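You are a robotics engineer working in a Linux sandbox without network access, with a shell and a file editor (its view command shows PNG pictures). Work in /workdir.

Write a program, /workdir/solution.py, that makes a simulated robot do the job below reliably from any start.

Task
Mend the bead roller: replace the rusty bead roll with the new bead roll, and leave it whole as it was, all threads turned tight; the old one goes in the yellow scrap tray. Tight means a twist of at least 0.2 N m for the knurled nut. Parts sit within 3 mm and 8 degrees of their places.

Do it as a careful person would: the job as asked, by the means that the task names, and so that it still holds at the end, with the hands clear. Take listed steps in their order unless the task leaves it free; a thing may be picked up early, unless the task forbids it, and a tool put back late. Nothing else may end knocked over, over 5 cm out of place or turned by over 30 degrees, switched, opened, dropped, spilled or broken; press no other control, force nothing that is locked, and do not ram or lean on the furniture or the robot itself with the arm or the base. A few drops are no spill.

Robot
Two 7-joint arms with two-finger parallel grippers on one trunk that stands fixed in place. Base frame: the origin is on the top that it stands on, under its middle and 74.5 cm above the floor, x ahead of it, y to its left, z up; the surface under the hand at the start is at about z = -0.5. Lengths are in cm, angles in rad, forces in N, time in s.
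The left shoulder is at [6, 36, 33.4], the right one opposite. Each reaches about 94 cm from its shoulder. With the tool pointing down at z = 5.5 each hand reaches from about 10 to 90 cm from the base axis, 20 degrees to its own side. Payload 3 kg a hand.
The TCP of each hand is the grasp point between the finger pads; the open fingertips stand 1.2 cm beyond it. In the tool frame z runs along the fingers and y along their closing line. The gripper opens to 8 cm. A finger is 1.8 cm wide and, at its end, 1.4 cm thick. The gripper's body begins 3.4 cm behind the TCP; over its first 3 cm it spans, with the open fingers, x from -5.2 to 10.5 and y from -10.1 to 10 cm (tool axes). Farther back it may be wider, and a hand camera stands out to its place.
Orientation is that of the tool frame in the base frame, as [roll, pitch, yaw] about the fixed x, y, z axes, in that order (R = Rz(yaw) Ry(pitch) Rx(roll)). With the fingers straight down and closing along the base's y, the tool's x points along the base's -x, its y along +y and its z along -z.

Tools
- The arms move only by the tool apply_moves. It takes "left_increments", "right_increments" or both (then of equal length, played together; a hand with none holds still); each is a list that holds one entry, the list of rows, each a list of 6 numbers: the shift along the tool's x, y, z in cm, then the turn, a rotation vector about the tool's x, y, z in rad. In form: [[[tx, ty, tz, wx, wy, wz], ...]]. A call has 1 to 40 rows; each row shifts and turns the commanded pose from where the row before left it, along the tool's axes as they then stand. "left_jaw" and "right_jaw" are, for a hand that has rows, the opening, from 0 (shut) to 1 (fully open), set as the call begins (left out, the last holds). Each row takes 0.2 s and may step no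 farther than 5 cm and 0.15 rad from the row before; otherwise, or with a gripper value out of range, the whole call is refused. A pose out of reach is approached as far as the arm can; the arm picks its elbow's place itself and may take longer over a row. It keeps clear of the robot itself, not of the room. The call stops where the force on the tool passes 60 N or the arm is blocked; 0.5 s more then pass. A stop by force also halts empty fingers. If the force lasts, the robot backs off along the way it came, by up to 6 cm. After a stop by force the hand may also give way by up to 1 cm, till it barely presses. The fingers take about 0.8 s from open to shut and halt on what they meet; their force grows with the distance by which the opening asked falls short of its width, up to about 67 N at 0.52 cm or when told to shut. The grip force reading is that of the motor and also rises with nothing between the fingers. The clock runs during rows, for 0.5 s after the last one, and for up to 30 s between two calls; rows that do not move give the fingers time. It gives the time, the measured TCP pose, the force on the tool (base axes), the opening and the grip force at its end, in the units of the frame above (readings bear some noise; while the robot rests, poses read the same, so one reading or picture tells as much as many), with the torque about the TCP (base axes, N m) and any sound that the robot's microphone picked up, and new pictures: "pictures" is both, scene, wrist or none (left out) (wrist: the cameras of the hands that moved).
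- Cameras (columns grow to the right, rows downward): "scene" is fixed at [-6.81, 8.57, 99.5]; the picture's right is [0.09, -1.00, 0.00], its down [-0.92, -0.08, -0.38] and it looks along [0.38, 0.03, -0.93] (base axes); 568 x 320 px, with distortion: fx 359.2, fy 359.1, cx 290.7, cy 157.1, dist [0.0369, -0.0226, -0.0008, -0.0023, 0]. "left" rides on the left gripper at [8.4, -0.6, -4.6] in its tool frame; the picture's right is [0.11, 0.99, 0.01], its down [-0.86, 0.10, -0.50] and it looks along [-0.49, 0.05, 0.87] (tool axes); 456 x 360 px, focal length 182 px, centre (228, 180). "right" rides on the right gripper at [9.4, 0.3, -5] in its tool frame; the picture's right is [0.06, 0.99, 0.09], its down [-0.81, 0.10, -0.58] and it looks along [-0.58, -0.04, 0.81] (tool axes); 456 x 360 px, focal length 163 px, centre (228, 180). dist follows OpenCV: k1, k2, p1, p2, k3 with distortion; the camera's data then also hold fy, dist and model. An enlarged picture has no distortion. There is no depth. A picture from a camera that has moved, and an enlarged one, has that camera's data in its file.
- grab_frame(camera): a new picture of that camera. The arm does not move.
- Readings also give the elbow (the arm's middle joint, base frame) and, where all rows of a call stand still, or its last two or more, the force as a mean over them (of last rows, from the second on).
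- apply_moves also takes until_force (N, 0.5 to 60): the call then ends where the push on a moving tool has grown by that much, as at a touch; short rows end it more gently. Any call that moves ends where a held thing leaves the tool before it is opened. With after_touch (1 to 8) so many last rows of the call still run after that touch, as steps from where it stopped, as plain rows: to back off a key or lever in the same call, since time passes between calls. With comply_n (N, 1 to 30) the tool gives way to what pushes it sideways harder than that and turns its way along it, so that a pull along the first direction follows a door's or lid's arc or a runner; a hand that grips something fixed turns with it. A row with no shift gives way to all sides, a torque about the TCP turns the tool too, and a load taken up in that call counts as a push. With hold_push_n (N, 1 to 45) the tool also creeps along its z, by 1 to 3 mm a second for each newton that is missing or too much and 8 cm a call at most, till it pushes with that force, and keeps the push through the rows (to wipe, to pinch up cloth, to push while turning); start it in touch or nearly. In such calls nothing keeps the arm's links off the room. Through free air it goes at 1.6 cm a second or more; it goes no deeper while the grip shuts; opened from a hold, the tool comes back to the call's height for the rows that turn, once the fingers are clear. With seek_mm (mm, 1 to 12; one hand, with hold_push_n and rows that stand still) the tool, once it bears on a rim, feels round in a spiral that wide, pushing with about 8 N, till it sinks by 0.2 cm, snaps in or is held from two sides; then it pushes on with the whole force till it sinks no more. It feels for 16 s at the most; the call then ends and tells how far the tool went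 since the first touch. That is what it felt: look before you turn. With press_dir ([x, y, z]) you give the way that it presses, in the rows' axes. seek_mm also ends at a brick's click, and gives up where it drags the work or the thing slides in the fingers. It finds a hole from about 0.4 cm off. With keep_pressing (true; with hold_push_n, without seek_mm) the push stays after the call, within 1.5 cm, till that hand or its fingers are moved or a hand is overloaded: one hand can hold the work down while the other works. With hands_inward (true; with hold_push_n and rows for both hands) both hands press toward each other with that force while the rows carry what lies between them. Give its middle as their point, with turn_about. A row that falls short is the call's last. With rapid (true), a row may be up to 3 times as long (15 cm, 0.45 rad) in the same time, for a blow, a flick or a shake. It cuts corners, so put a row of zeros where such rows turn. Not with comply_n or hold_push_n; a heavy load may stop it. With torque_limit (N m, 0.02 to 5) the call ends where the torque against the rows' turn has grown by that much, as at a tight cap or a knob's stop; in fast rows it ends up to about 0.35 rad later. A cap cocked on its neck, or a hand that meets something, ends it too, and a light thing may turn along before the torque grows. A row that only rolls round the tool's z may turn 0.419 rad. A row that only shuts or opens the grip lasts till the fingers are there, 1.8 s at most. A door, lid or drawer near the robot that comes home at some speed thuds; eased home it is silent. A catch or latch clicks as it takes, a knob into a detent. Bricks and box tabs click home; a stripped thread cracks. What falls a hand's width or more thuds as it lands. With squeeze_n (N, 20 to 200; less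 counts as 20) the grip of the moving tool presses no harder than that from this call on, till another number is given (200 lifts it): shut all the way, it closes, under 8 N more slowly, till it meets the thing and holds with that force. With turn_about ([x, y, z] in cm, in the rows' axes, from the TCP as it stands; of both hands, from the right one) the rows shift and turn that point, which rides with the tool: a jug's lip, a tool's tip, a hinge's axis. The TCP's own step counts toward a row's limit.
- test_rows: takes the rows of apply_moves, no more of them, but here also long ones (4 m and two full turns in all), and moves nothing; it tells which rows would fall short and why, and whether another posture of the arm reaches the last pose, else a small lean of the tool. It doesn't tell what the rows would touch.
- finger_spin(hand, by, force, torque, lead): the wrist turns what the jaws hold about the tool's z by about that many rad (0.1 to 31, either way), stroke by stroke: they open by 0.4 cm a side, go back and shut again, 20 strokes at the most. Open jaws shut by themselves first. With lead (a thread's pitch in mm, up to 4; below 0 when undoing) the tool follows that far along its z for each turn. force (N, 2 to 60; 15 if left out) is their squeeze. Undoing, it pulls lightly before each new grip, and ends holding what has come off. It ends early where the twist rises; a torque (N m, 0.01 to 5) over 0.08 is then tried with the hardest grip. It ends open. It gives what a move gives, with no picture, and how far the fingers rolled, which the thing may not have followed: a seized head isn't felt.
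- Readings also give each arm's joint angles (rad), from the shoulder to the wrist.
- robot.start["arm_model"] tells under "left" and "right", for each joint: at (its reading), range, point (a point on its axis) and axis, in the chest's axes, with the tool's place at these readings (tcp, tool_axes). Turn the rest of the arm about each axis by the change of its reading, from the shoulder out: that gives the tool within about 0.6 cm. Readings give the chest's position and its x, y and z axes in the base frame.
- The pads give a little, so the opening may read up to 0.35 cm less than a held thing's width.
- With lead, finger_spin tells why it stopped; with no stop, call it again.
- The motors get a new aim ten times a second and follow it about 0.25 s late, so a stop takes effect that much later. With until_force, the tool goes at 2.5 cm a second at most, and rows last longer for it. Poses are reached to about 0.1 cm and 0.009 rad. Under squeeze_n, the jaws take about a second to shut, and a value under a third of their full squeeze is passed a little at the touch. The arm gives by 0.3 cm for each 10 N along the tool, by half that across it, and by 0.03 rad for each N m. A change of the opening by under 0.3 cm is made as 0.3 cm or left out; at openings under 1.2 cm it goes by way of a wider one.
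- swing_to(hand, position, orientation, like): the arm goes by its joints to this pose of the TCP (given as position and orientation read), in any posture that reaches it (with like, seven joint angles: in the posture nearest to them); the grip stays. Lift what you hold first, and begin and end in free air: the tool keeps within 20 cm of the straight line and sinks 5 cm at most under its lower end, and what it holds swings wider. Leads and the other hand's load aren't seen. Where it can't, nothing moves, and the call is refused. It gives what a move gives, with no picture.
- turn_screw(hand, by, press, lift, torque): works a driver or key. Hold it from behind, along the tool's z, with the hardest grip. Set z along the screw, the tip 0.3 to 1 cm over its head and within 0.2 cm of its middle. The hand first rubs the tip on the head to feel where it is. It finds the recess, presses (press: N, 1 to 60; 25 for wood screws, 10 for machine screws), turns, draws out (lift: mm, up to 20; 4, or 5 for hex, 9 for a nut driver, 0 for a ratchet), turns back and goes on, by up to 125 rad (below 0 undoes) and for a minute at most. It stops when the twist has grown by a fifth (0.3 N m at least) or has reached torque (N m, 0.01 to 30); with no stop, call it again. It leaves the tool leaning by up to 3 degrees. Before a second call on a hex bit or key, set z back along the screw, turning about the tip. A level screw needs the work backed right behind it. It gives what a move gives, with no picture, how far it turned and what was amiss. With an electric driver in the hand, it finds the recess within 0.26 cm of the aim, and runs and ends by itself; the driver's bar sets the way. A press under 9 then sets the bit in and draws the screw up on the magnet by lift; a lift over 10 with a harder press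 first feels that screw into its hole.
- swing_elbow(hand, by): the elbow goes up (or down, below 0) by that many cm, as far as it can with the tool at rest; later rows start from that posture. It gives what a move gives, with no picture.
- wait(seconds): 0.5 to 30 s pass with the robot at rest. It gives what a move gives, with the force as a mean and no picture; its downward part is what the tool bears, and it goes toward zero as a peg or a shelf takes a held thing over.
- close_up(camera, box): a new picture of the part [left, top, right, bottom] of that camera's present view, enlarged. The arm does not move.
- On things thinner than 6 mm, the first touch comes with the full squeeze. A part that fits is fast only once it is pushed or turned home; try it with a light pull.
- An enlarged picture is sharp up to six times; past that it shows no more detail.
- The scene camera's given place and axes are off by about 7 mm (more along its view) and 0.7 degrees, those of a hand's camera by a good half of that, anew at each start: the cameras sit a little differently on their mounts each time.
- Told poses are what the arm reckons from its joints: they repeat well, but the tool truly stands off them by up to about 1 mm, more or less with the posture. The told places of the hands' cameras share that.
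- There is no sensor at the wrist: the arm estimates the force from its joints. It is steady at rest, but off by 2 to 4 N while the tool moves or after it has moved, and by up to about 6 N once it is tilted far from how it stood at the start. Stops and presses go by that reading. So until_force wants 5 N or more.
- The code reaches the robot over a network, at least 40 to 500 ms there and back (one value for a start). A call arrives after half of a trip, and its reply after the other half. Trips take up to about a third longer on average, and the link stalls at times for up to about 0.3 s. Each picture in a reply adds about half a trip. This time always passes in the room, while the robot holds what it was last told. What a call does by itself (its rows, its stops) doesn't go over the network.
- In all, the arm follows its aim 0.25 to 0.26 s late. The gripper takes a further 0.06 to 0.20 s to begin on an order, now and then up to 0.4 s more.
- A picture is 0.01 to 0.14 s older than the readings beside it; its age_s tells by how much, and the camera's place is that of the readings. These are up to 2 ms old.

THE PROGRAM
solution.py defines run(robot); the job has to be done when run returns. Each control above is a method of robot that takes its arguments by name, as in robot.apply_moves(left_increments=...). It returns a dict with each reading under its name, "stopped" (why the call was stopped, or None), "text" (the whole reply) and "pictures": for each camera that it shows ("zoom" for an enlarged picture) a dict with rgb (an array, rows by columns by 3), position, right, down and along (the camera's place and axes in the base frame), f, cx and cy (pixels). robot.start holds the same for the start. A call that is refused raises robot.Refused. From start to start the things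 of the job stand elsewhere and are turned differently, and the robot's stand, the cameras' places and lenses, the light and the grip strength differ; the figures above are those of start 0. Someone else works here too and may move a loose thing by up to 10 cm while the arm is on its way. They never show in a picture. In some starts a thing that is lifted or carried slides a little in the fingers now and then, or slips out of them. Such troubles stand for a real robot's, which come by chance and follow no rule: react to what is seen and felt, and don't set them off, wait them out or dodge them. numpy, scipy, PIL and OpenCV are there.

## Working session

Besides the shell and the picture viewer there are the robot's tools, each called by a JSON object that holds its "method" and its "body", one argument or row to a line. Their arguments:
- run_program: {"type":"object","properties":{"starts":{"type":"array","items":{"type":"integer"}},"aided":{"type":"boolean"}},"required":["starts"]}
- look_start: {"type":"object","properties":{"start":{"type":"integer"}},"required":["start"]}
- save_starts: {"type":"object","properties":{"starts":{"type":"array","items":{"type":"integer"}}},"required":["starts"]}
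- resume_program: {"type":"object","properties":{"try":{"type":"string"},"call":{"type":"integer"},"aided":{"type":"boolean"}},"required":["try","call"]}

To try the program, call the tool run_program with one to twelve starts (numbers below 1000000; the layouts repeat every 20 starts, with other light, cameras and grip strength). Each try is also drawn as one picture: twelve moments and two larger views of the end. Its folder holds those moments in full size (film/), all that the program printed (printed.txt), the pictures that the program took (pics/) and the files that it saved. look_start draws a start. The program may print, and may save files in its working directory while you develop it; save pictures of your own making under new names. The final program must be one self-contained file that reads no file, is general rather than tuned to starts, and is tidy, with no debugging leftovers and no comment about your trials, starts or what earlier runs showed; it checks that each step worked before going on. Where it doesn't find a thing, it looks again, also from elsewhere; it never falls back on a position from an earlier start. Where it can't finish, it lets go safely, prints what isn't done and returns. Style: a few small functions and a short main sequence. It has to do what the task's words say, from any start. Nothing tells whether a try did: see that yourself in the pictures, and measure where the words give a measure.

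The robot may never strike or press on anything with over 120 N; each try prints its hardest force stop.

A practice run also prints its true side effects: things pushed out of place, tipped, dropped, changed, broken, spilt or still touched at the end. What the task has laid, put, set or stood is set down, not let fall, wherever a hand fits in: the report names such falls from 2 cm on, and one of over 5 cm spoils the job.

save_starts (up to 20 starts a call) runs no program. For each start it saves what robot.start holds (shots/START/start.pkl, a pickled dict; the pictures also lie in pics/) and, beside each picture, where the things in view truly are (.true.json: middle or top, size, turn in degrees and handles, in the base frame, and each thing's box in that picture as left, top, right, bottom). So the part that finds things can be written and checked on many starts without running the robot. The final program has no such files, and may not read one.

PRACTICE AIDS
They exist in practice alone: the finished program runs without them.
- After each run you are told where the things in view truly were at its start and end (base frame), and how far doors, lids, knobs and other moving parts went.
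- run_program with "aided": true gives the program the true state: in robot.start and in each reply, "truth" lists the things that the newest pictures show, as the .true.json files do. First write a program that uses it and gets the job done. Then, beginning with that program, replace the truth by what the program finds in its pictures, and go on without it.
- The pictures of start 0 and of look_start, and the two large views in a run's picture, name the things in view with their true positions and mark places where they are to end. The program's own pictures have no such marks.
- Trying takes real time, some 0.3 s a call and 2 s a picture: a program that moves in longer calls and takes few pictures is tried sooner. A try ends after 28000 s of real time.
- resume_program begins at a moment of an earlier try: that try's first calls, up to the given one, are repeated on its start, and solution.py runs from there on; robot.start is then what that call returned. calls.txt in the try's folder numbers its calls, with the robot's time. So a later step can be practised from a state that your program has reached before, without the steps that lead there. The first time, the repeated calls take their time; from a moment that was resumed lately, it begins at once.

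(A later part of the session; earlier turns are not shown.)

```bash
cd /workdir && wc -l dev/src/*.py && cat dev/src/1_*.py dev/src/2_*.py
```

```text
  305 dev/src/1_shapes.py
  206 dev/src/2_pictures.py
  118 dev/src/3_arm.py
  209 dev/src/4_scene.py
  167 dev/src/5_moves.py
  519 dev/src/6_steps.py
 1524 total
"""Mend the bead roller: take it apart, scrap the rusty roll, fit the new one and put it together again.

Every thing has a shape of convex pieces. It is found by its colour and measured by laying the edges of that shape
on the pictures of the hand cameras. Lengths are in cm, angles in rad.
"""
import contextlib
import itertools
from functools import cached_property

import cv2
import numpy as np
from scipy.spatial import ConvexHull, cKDTree
from scipy.spatial.transform import Rotation


class Trouble(Exception):
    """A step has not worked."""


# ---------------------------------------------------------------- poses

def pose(at=(0, 0, 0), turn=(0, 0, 0)):
    """A 4x4 pose from a place and a rotation vector or matrix."""
    T = np.eye(4)
    T[:3, :3] = turn if np.ndim(turn) == 2 else cv2.Rodrigues(np.array(turn, float))[0]
    T[:3, 3] = at
    return T


def level(at, yaw):
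    return pose(at, (0, 0, yaw))


def pointing(at, yaw, pitch=0.0):
    """A hand pose with the fingers down. The camera is on the side that yaw points to; pitch raises that side."""
    return level(at, yaw) @ pose(turn=(np.pi, 0, 0)) @ pose(turn=(0, pitch, 0))


def raised(T, by):
    return pose((0, 0, by)) @ T


def drawn_back(hand, by):
    return hand @ pose((0, 0, -by))


def inv(T):
    return np.linalg.inv(T)


def apply(T, points):
    """The points as moved by a pose, or by each of many poses."""
    shift = T[:3, 3] if T.ndim == 2 else T[:, None, :3, 3]
    return np.asarray(points, float) @ np.swapaxes(T[..., :3, :3], -1, -2) + shift


def place(T):
    return T[..., :3, 3]


def heading(T):
    return np.arctan2(T[..., 1, 0], T[..., 0, 0])


def lean(hand):
    """The angle between the fingers and straight down."""
    return np.arccos(np.clip(-hand[..., 2, 2], -1, 1))


def tilt(T):
    """The angle between a thing's own z and straight up."""
    return np.pi - lean(T)


def turn_of(T):
    return Rotation.from_matrix(T[:3, :3]).as_rotvec()


def norm(v):
    return np.linalg.norm(v, axis=-1)


def unit(v):
    return v / (norm(v)[..., None] + 1e-12)


def wrap(angle):
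    return (angle + np.pi) % (2 * np.pi) - np.pi


# ---------------------------------------------------------------- shapes

class Solid:
    """A convex piece of a thing: its faces, and its edges with the two faces that meet there."""

    def __init__(self, points):
        self.points = np.array(points, float)
        hull = ConvexHull(self.points)
        faces = hull.equations
        self.faces = np.unique(faces.round(4), axis=0)
        i, k = np.nonzero(hull.neighbors > np.arange(len(faces))[:, None])
        j = hull.neighbors[i, k]
        bend = np.sum(faces[i, :3] * faces[j, :3], axis=1)
        i, j, k, bend = (a[bend < 0.99999] for a in (i, j, k, bend))
        self.starts = self.points[hull.simplices[i, k - 1]]
        self.spans = self.points[hull.simplices[i, k - 2]] - self.starts
        self.sides, self.sharp = np.stack([faces[i], faces[j]]), bend < 0.75

    def outline(self, eye, spacing):
        """Points and directions along the edges that show from the eye."""
        front = (self.sides @ np.append(eye, 1) > 0).sum(axis=0)
        shown = (front == 1) | ((front == 2) & self.sharp)
        starts, spans = self.starts[shown], self.spans[shown]
        ends = np.cumsum(np.append(0, norm(spans)))
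        along = np.arange(spacing / 2, ends[-1], spacing)
        n = np.searchsorted(ends, along) - 1
        return starts[n] + unit(spans[n]) * (along - ends[n])[:, None], unit(spans[n])

    def hides(self, eye, points, margin=0.01):
        height = self.faces[:, :3] @ eye + self.faces[:, 3] - margin
        rate = (points - eye) @ self.faces[:, :3].T + 1e-12
        t = -height / rate
        return np.where(rate < 0, t, 0).max(axis=1).clip(0) < np.where(rate > 0, t, 1).min(axis=1).clip(None, 1)

    def distance(self, points):
        return (points @ self.faces[:, :3].T + self.faces[:, 3]).max(axis=-1)

    def skin(self, spacing):
        """Points spread over the surface."""
        low, high = self.points.min(axis=0), self.points.max(axis=0)
        grid = box(*[np.linspace(a, b, int((b - a) / spacing) + 2) for a, b in zip(low, high)])
        heights = grid @ self.faces[:, :3].T + self.faces[:, 3]
        depth = heights.max(axis=1)
        return (grid - depth[:, None] * self.faces[heights.argmax(axis=1), :3])[abs(depth) < spacing / 2]


def box(x, y, z):
    """All points with these coordinates; a single number stands for minus and plus that much."""
    return np.array(list(itertools.product(*[(-a, a) if np.isscalar(a) else a for a in (x, y, z)])), float)


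def prism(xs, section):
    return np.array([(x, y, z) for x in xs for y, z in section], float)


def upright(profile, x=0.0, y=0.0):
    """Points of a turned piece, from (height, radius) pairs."""
    angles = np.linspace(0, 2 * np.pi, 36, endpoint=False)
    return np.array([(x + r * np.cos(a), y + r * np.sin(a), h) for h, r in profile for a in angles])


def lying(profile, z=0.0):
    return upright(profile, x=z)[:, ::-1]


def mirrored(pieces, axis=0):
    return pieces + [p * np.where(np.arange(3) == axis, -1, 1) for p in pieces]


def hole(z, radius, x=0.0, y=0.0):
    """A thin disc that stands for the rim of a hole."""
    return upright([(z - 0.1, radius), (z + 0.015, radius)], x, y)


# The proportions of the things. Their size is measured in the pictures. A first piece is what others may lie on.
CHEEK = prism((4.3, 5.7), [(0.64, 1.2), (3, 1.2), (3, 5.7), (2.2, 8), (0.79, 8), (0.64, 7.85)])
FRAME = [box(10, 5.5, (0, 1.2))] + mirrored(mirrored([CHEEK, hole(1.2, 0.45, 8.6, 4.1)], 1) + [
    box((4.3, 5.7), 0.64, (1.2, 5.7)), lying([(0.6, 1.6), (3.5, 1.6)], 3),
    upright([(1.2, 0.8), (9.4, 0.8)], 8), upright([(9.4, 0.39), (10.85, 0.39), (11, 0.28)], 8)])
ROLL = [lying([(-3.5, 1.6), (3.5, 1.6)]), lying([(-0.45, 1.6), (-0.12, 1.85), (0.12, 1.85), (0.45, 1.6)]),
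        lying([(-4.2, 0.8), (4.2, 0.8)]), lying([(-6, 0.52), (-5.9, 0.6), (5.9, 0.6), (6, 0.52)])]
< truncated lines 223-255 >
...at"}

    def __init__(self, name, colour, pieces, tilts=()):
        self.name, self.colour = name, colour
        self.carrier = self.local = self.last_seen = None
        self.reshape(pieces)
        self.lies = [self.resting(pose(turn=turn)) for turn in ((0, 0, 0), *tilts)]

    def reshape(self, pieces):
        self.solids, self.points = [Solid(p) for p in pieces], np.vstack(pieces)
        self.corners = box(*zip(self.points.min(axis=0), self.points.max(axis=0)))
        self.bounds, self.middle = Solid(self.corners), self.corners.mean(axis=0)
        self.span = np.ptp(self.points, axis=0).max()
        self.small = self.span < 5
        self.skin = np.vstack([s.skin(self.span / 15) for s in self.solids])

    def stretch(self, factors):
        self.reshape([s.points * factors for s in self.solids])

    def resting(self, T):
        """The pose that is turned like T, with the thing's middle over the origin and its lowest point at zero."""
        return pose(-np.append(apply(T, self.middle)[:2], apply(T, self.points)[:, 2].min())) @ T

    @property
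    def lost(self):
        return self.local is None or isinstance(self.carrier, Thing) and self.carrier.lost

    @property
    def pose(self):
        return self.carrier.pose @ self.local if self.carrier else self.local

    def put(self, T, carrier=None):
        self.carrier, self.local = carrier, inv(carrier.pose) @ T if carrier else T

    def lose(self):
        if not self.lost:
            self.last_seen = self.pose
        self.put(None)

    def marks(self):
        """Points that should show the thing's colour, and points round it that should show the ground."""
        x, y, z = self.corners[0] - np.array([1, 1, 0]) * (0.8 + self.span / 30)
        along = np.linspace(-1, 1, 10)
        return (self.skin[np.arange(80) * 7919 % len(self.skin)] * (0.9, 0.9, 1),
                np.vstack([box(x * along, y, [z]), box(x, y * along, [z])]))

    def gaps(self, points):
        """How far each of the points of the base frame is from the thing."""
        points = apply(inv(self.pose), points)
        gaps = self.bounds.distance(points)
        near = gaps < 3
        gaps[near] = np.min([solid.distance(points[near]) for solid in self.solids], axis=0)
        return gaps


class Leaflet(Thing):
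    def marks(self):
        """It hides the ground behind it, so it is told by its front edge alone."""
        along = np.linspace(-20, 20, 20)
        return box(along, (1.2, 2), [1]), np.vstack([box(along, [-2], [0]), box((-25, -23, 23, 25), (0, 1, 2), [0])])

    def resting(self, T):
        return T


class Part(Thing):
    """A thing that has a seat on the frame.

    depth: how far it slides down into the seat. width: what the jaws span. grips: hand poses in its own axes.
    turns: the turns that leave it looking the same.
    """
    grounds = {"mat", "wood", "brass", "teal"}

    def __init__(self, name, colour, pieces, seat, depth, width, grips, tilts, turns=(pose(),)):
        super().__init__(name, colour, pieces, tilts)
        self.seat, self.depth, self.width, self.grips, self.turns = pose(seat), depth, width, grips, turns
        self.squeeze, self.misses = 30 if self.small else 45, 0


def make_parts(size):
    """The nuts, the bar, the keepers and the rolls of a roller of this size."""
    def sized(pieces, seat, depth, width):
        return [p * size for p in pieces], np.multiply(seat, size), depth * size, width * size

    def from_above(tip_height):
        return [pointing((0, 0, tip_height + TIP), yaw) for yaw in (0, np.pi)]

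    spins = [level((0, 0, 0), yaw) for yaw in np.arange(12) * np.pi / 6]
    rolls = [spin @ pose(turn=(a, 0, 0)) for spin in spins[::6] for a in np.arange(40) * np.pi / 20]
    on_barrel = [pointing((x * size, 0, 0), 0, pitch) @ pose((0, 0, -PAD))
                 for x in (1.65, -1.65, 2.5, -2.5) for pitch in (0, 0.15, 0.3, 0.45, 0.6)]
    leaning = [(0, pitch, 0) for pitch in (0.15, 0.35, 0.6)]
    toppled = [(0, n * np.pi / 4, 0) for n in (1, 2, 3, 4)]
    on_a_side = [(roll, 0, 0) for roll in (np.pi / 2, 1.17, 0.6, 2.3)]
    nuts = [Part("knurled nut", "brass", *sized(NUT, (x, 0, 10.2), STUD_LENGTH, 2.9), from_above(0.35)[:1], toppled,
                 spins) for x in (8, -8)]
    bar = Part("bridge bar", "teal", *sized(BAR, (0, 0, 9.4), 1.6, 3), from_above(0.2), leaning + on_a_side[:1])
    keepers = [Part("keeper", "brass", *sized(KEEPER, (x, 0, 7), 1, 2.8), from_above(size + 0.35), toppled + on_a_side)
               for x in (5, -5)]
    old, new = (Part(name, colour, *sized(ROLL, (0, 0, 6.3), 2.5, 3.2), on_barrel, leaning, rolls)
                for name, colour in (("rusty roll", "rust"), ("new roll", "grey")))
    return nuts, bar, keepers, old, new


# ---------------------------------------------------------------- pictures

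# Logarithms of red and of blue over green, less those of the mat in the same picture.
COLOURS = {"mat": (0, 0), "grey": (0.15, 0.06), "teal": (-0.12, 0.12), "brass": (0.36, -0.45), "wood": (0.32, -0.13),
           "rust": (0.6, -0.2)}
LABELS, UNSEEN = [*COLOURS, "unseen"], len(COLOURS)
AHEAD, ASIDE = np.arange(4, 74), np.arange(-56, 66)
TABLE = box(AHEAD, ASIDE, [0])


def sample(image, pixels):
    return cv2.remap(image, pixels.astype(np.float32), None, cv2.INTER_LINEAR, borderMode=cv2.BORDER_REPLICATE)


def hidden(points, things, margin):
    """Which of the points lie behind one of the things; all in the camera's axes."""
    behind = np.zeros(len(points), bool)
    for solids, T in things:
        for solid in solids:
            behind |= solid.hides(place(inv(T)), apply(inv(T), points), margin)
    return behind


def jaws(opening):
    return [level((0, 0, 0), yaw) @ pose((0, opening / 2, 0)) for yaw in (0, np.pi)]


class View:
    """A picture from a hand's camera. Its colours are read from itself, its edges from its zoom."""

    def __init__(self, picture, arm):
        self.rgb, self.arm, self.opening = np.asarray(picture["rgb"]), arm, arm.opening
        axes = np.column_stack([picture[k] for k in ("right", "down", "along")])
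        self.told = pose(picture["position"], Rotation.from_matrix(axes).as_matrix())
        arm.told_mounts.append(inv(arm.pose) @ self.told)
        self.f, self.centre = picture["f"], np.array([picture["cx"], picture["cy"]]) - 0.5
        self.size = np.array(self.rgb.shape[1::-1])
        self.tone = np.sqrt(cv2.GaussianBlur(self.rgb.astype(np.float32), (0, 0), 0.7) + 4)
        self.zoom = self

    @property
    def hand(self):
        return self.told @ inv(np.mean(self.arm.told_mounts, axis=0))

    @property
    def from_base(self):
        return inv(self.hand @ self.arm.mount)

    def pixels(self, points):
        """Where points that are given in the camera's axes lie in the picture."""
        return self.centre + self.f * points[..., :2] / points[..., 2:].clip(1e-3)

    def holds(self, pixels):
        return np.all((pixels > 3) & (pixels < self.size - 4), axis=-1)

    def own_hand(self, mount):
        """The fingers, and the rest of the hand, in the camera's axes."""
        fingers = [inv(mount) @ jaw for jaw in jaws(self.opening)]
        return [(FINGER, T) for T in fingers], [(KNUCKLE, T) for T in fingers] + [(PALM, inv(mount))]

    def pick(self, image, points, outside):
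        """What an image of this view's size has at these points of the base frame."""
        pixels = self.pixels(apply(self.from_base, points))
        column, row = np.moveaxis(pixels.round().clip(0, self.size - 1).astype(int), -1, 0)
        values = image[row, column]
        values[~self.holds(pixels)] = outside
        return values

    def without(self, labels, things):
        """The labels, blanked out over the things, which are given in the camera's axes."""
        labels = labels.copy()
        for solids, T in things:
            for solid in solids:
                points = apply(T, np.vstack([solid.starts + t * solid.spans for t in np.linspace(0, 1, 12)]))
                if (points[:, 2] > 0.5).any():
                    rim = cv2.convexHull(self.pixels(points[points[:, 2] > 0.5]).astype(np.int32))
                    cv2.polylines(cv2.fillConvexPoly(labels, rim, UNSEEN), [rim], True, UNSEEN, 5)
        return labels

    @cached_property
    def labels(self):
        """For each pixel the number of the nearest of the COLOURS. The hand and what it holds are left out."""
        logs = np.log(cv2.medianBlur(self.rgb, 3) + 8.0)
        hues = logs[..., ::2] - logs[..., 1:2]
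        table = self.pick(hues, TABLE[::3], 0)
        green = np.vstack([table[table.sum(axis=1) < -0.1], [(-0.25, -0.18)]])
        mat = green[cKDTree(green).query_ball_point(green, 0.05, return_length=True).argmax()]
        labels = norm(hues[:, :, None] - mat - list(COLOURS.values())).argmin(axis=2).astype(np.uint8)
        load = [(self.arm.load.solids, inv(self.arm.mount) @ self.arm.load.local)] if self.arm.load else []
        return self.without(labels, itertools.chain(load, *self.own_hand(self.arm.mount)))

    def shows(self, colours, points, labels=None):
        """Which of the points of the base frame have one of these colours, and which have any."""
        found = self.pick(self.labels if labels is None else labels, points, UNSEEN)
        return np.isin(LABELS, list(colours))[found], found != UNSEEN


def colour_scores(labels, thing, poses):
    """For each pose, how well the thing would cover a patch of its colour that ends at its foot, in these views."""
    inner, around = (apply(poses, points) for points in thing.marks())
    coloured, in_view = np.sum([view.shows([thing.colour], inner, labels[view]) for view in labels], axis=(0, 3))
    grounds = thing.grounds - {thing.colour}
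    ground, shown = np.any([view.shows(grounds, around, labels[view]) for view in labels], axis=0)
    return coloured / np.maximum(in_view + 10, 60) * np.where(shown, ground, 0.7).mean(axis=1) ** 2


def colour_votes(view, colour, points, things):
    """For each of the points in plain view, whether it has the colour. Points and things are in the camera's axes."""
    coloured, in_view = view.shows([colour], apply(inv(view.from_base), points[~hidden(points, things, 0)]))
    return coloured[in_view]


def edge_scores(view, things, moves, width):
    """For each move in the base frame, how well the edges of things[0] would then lie on contrast in the picture."""
    points, normals = edge_points(view, things, 0)
    if not len(points):
        return np.zeros(len(moves))
    seen = apply(things[0][1], points)
    across = normals * np.maximum(1, width * view.f / seen[:, 2:])
    pixels = view.pixels(apply(view.from_base @ moves @ inv(view.from_base), seen))
    contrast = norm(sample(view.tone, pixels + across) - sample(view.tone, pixels - across))
    return np.sum(np.minimum(contrast, 2) * view.holds(pixels), axis=1)


def edge_points(view, things, which, step=5):
    """The visible edge points of things[which] in its own axes, and their normals in the picture.

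    things: (solids, pose in the camera's axes) for everything that may be in the way.
    """
    solids, T = things[which]
    eye = place(inv(T))
    found = [s.outline(eye, step * norm(eye - s.points.mean(axis=0)) / view.f) for s in solids]
    points, ways = (np.concatenate(a) for a in zip(*found))
    owner = np.repeat(np.arange(len(solids)), [len(p) for p, _ in found])
    seen = apply(T, points)
    keep = view.holds(view.pixels(seen))
    for n, solid in enumerate(solids):
        test = keep & (owner != n)
        keep[test] = ~solid.hides(eye, points[test])
    keep[keep] = ~hidden(seen[keep], things[:which] + things[which + 1:], -0.03)
    way = unit(view.pixels(apply(T, points[keep] + 0.01 * ways[keep])) - view.pixels(seen[keep]))
    return points[keep], way[:, ::-1] * [1, -1]


def nearest_edges(view, pixels, normals, reach):
    """For each pixel, how far along its normal the picture has an edge, and how much to trust it."""
    steps = np.arange(-np.ceil(reach) - 1.5, np.ceil(reach) + 2, 0.5)
    line = pixels[:, None] + steps[:, None] * normals[:, None]
    side = normals[:, None, ::-1] * [1, -1]
    tone = np.mean([sample(view.tone, line + a * side) for a in (-2, -1, 0, 1, 2)], axis=0)
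    slope = norm(tone[:, 2:] - tone[:, :-2])
    before, here, after = slope[:, :-2], slope[:, 1:-1], slope[:, 2:]
    merit = np.sqrt(here) * ((here >= before) & (here > after)) * np.exp(-(steps[2:-2] / reach) ** 2)
    best = np.arange(len(pixels)), merit.argmax(axis=1)
    fine = (before[best] - after[best]) / np.minimum(before[best] - 2 * here[best] + after[best], -1e-6)
    return steps[2:-2][best[1]] + fine.clip(-1, 1) / 4, (merit[best] > 0) * np.clip(here[best] / 0.25 - 0.4, 0, 1)


def edge_votes(view, things, which):
    """For each point on a thing's edges, how far the picture bears it out, from zero to one."""
    points, normals = edge_points(view, things, which)
    if not len(points):
        return []
    seen = apply(things[which][1], points)
    slack = max(1.0, 0.05 * view.f / np.median(seen[:, 2]))
    gaps, trust = nearest_edges(view, view.pixels(seen), normals, 3 * slack)
    return (abs(gaps) < slack) * np.minimum(2 * trust, 1)


def share(votes, if_none):
    votes = np.concatenate(votes)
    return (votes.sum() + 3 * if_none) / (len(votes) + 3)


def match(views, scene, leeway, reaches):
    """The changes to a scene that lay its edges on those in the pictures.

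    scene(changes, view) gives the things to fit and the things that only hide them, in the camera's axes.
    leeway tells how large each change is likely to be; reaches are the search widths of the rounds.
    """
    basis = np.diag(leeway)[np.flatnonzero(leeway)]
    x = np.zeros(len(basis))
    for reach in reaches:
        found = []
        for view in views:
            fitted, hiding = scene(x @ basis, view)
            nudged = [scene(x @ basis + 1e-3 * change, view)[0] for change in basis]
            for n, (_, T) in enumerate(fitted):
                points, normals = edge_points(view, fitted + hiding, n)
                if len(points):
                    width = max(1.5, reach * view.f / np.median(apply(T, points)[:, 2]))
                    pixels = view.pixels(apply(T, points))
                    moved = np.array([view.pixels(apply(other[n][1], points)) - pixels for other in nudged])
                    found.append((np.sum(moved * normals, axis=2).T * 1e3, np.full(len(points), width / 3),
                                  *nearest_edges(view, pixels, normals, width)))
        if not found:
            break
        slopes, spread, gaps, trust = (np.concatenate(a) for a in zip(*found))
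        step = np.zeros(len(x))
        for _ in range(8):
            weighed = slopes.T * trust / (spread ** 2 + (gaps - slopes @ step) ** 2) / 4
            step = np.linalg.solve(weighed @ slopes + np.eye(len(x)), weighed @ gaps - x)
        x += step
    return x @ basis
```

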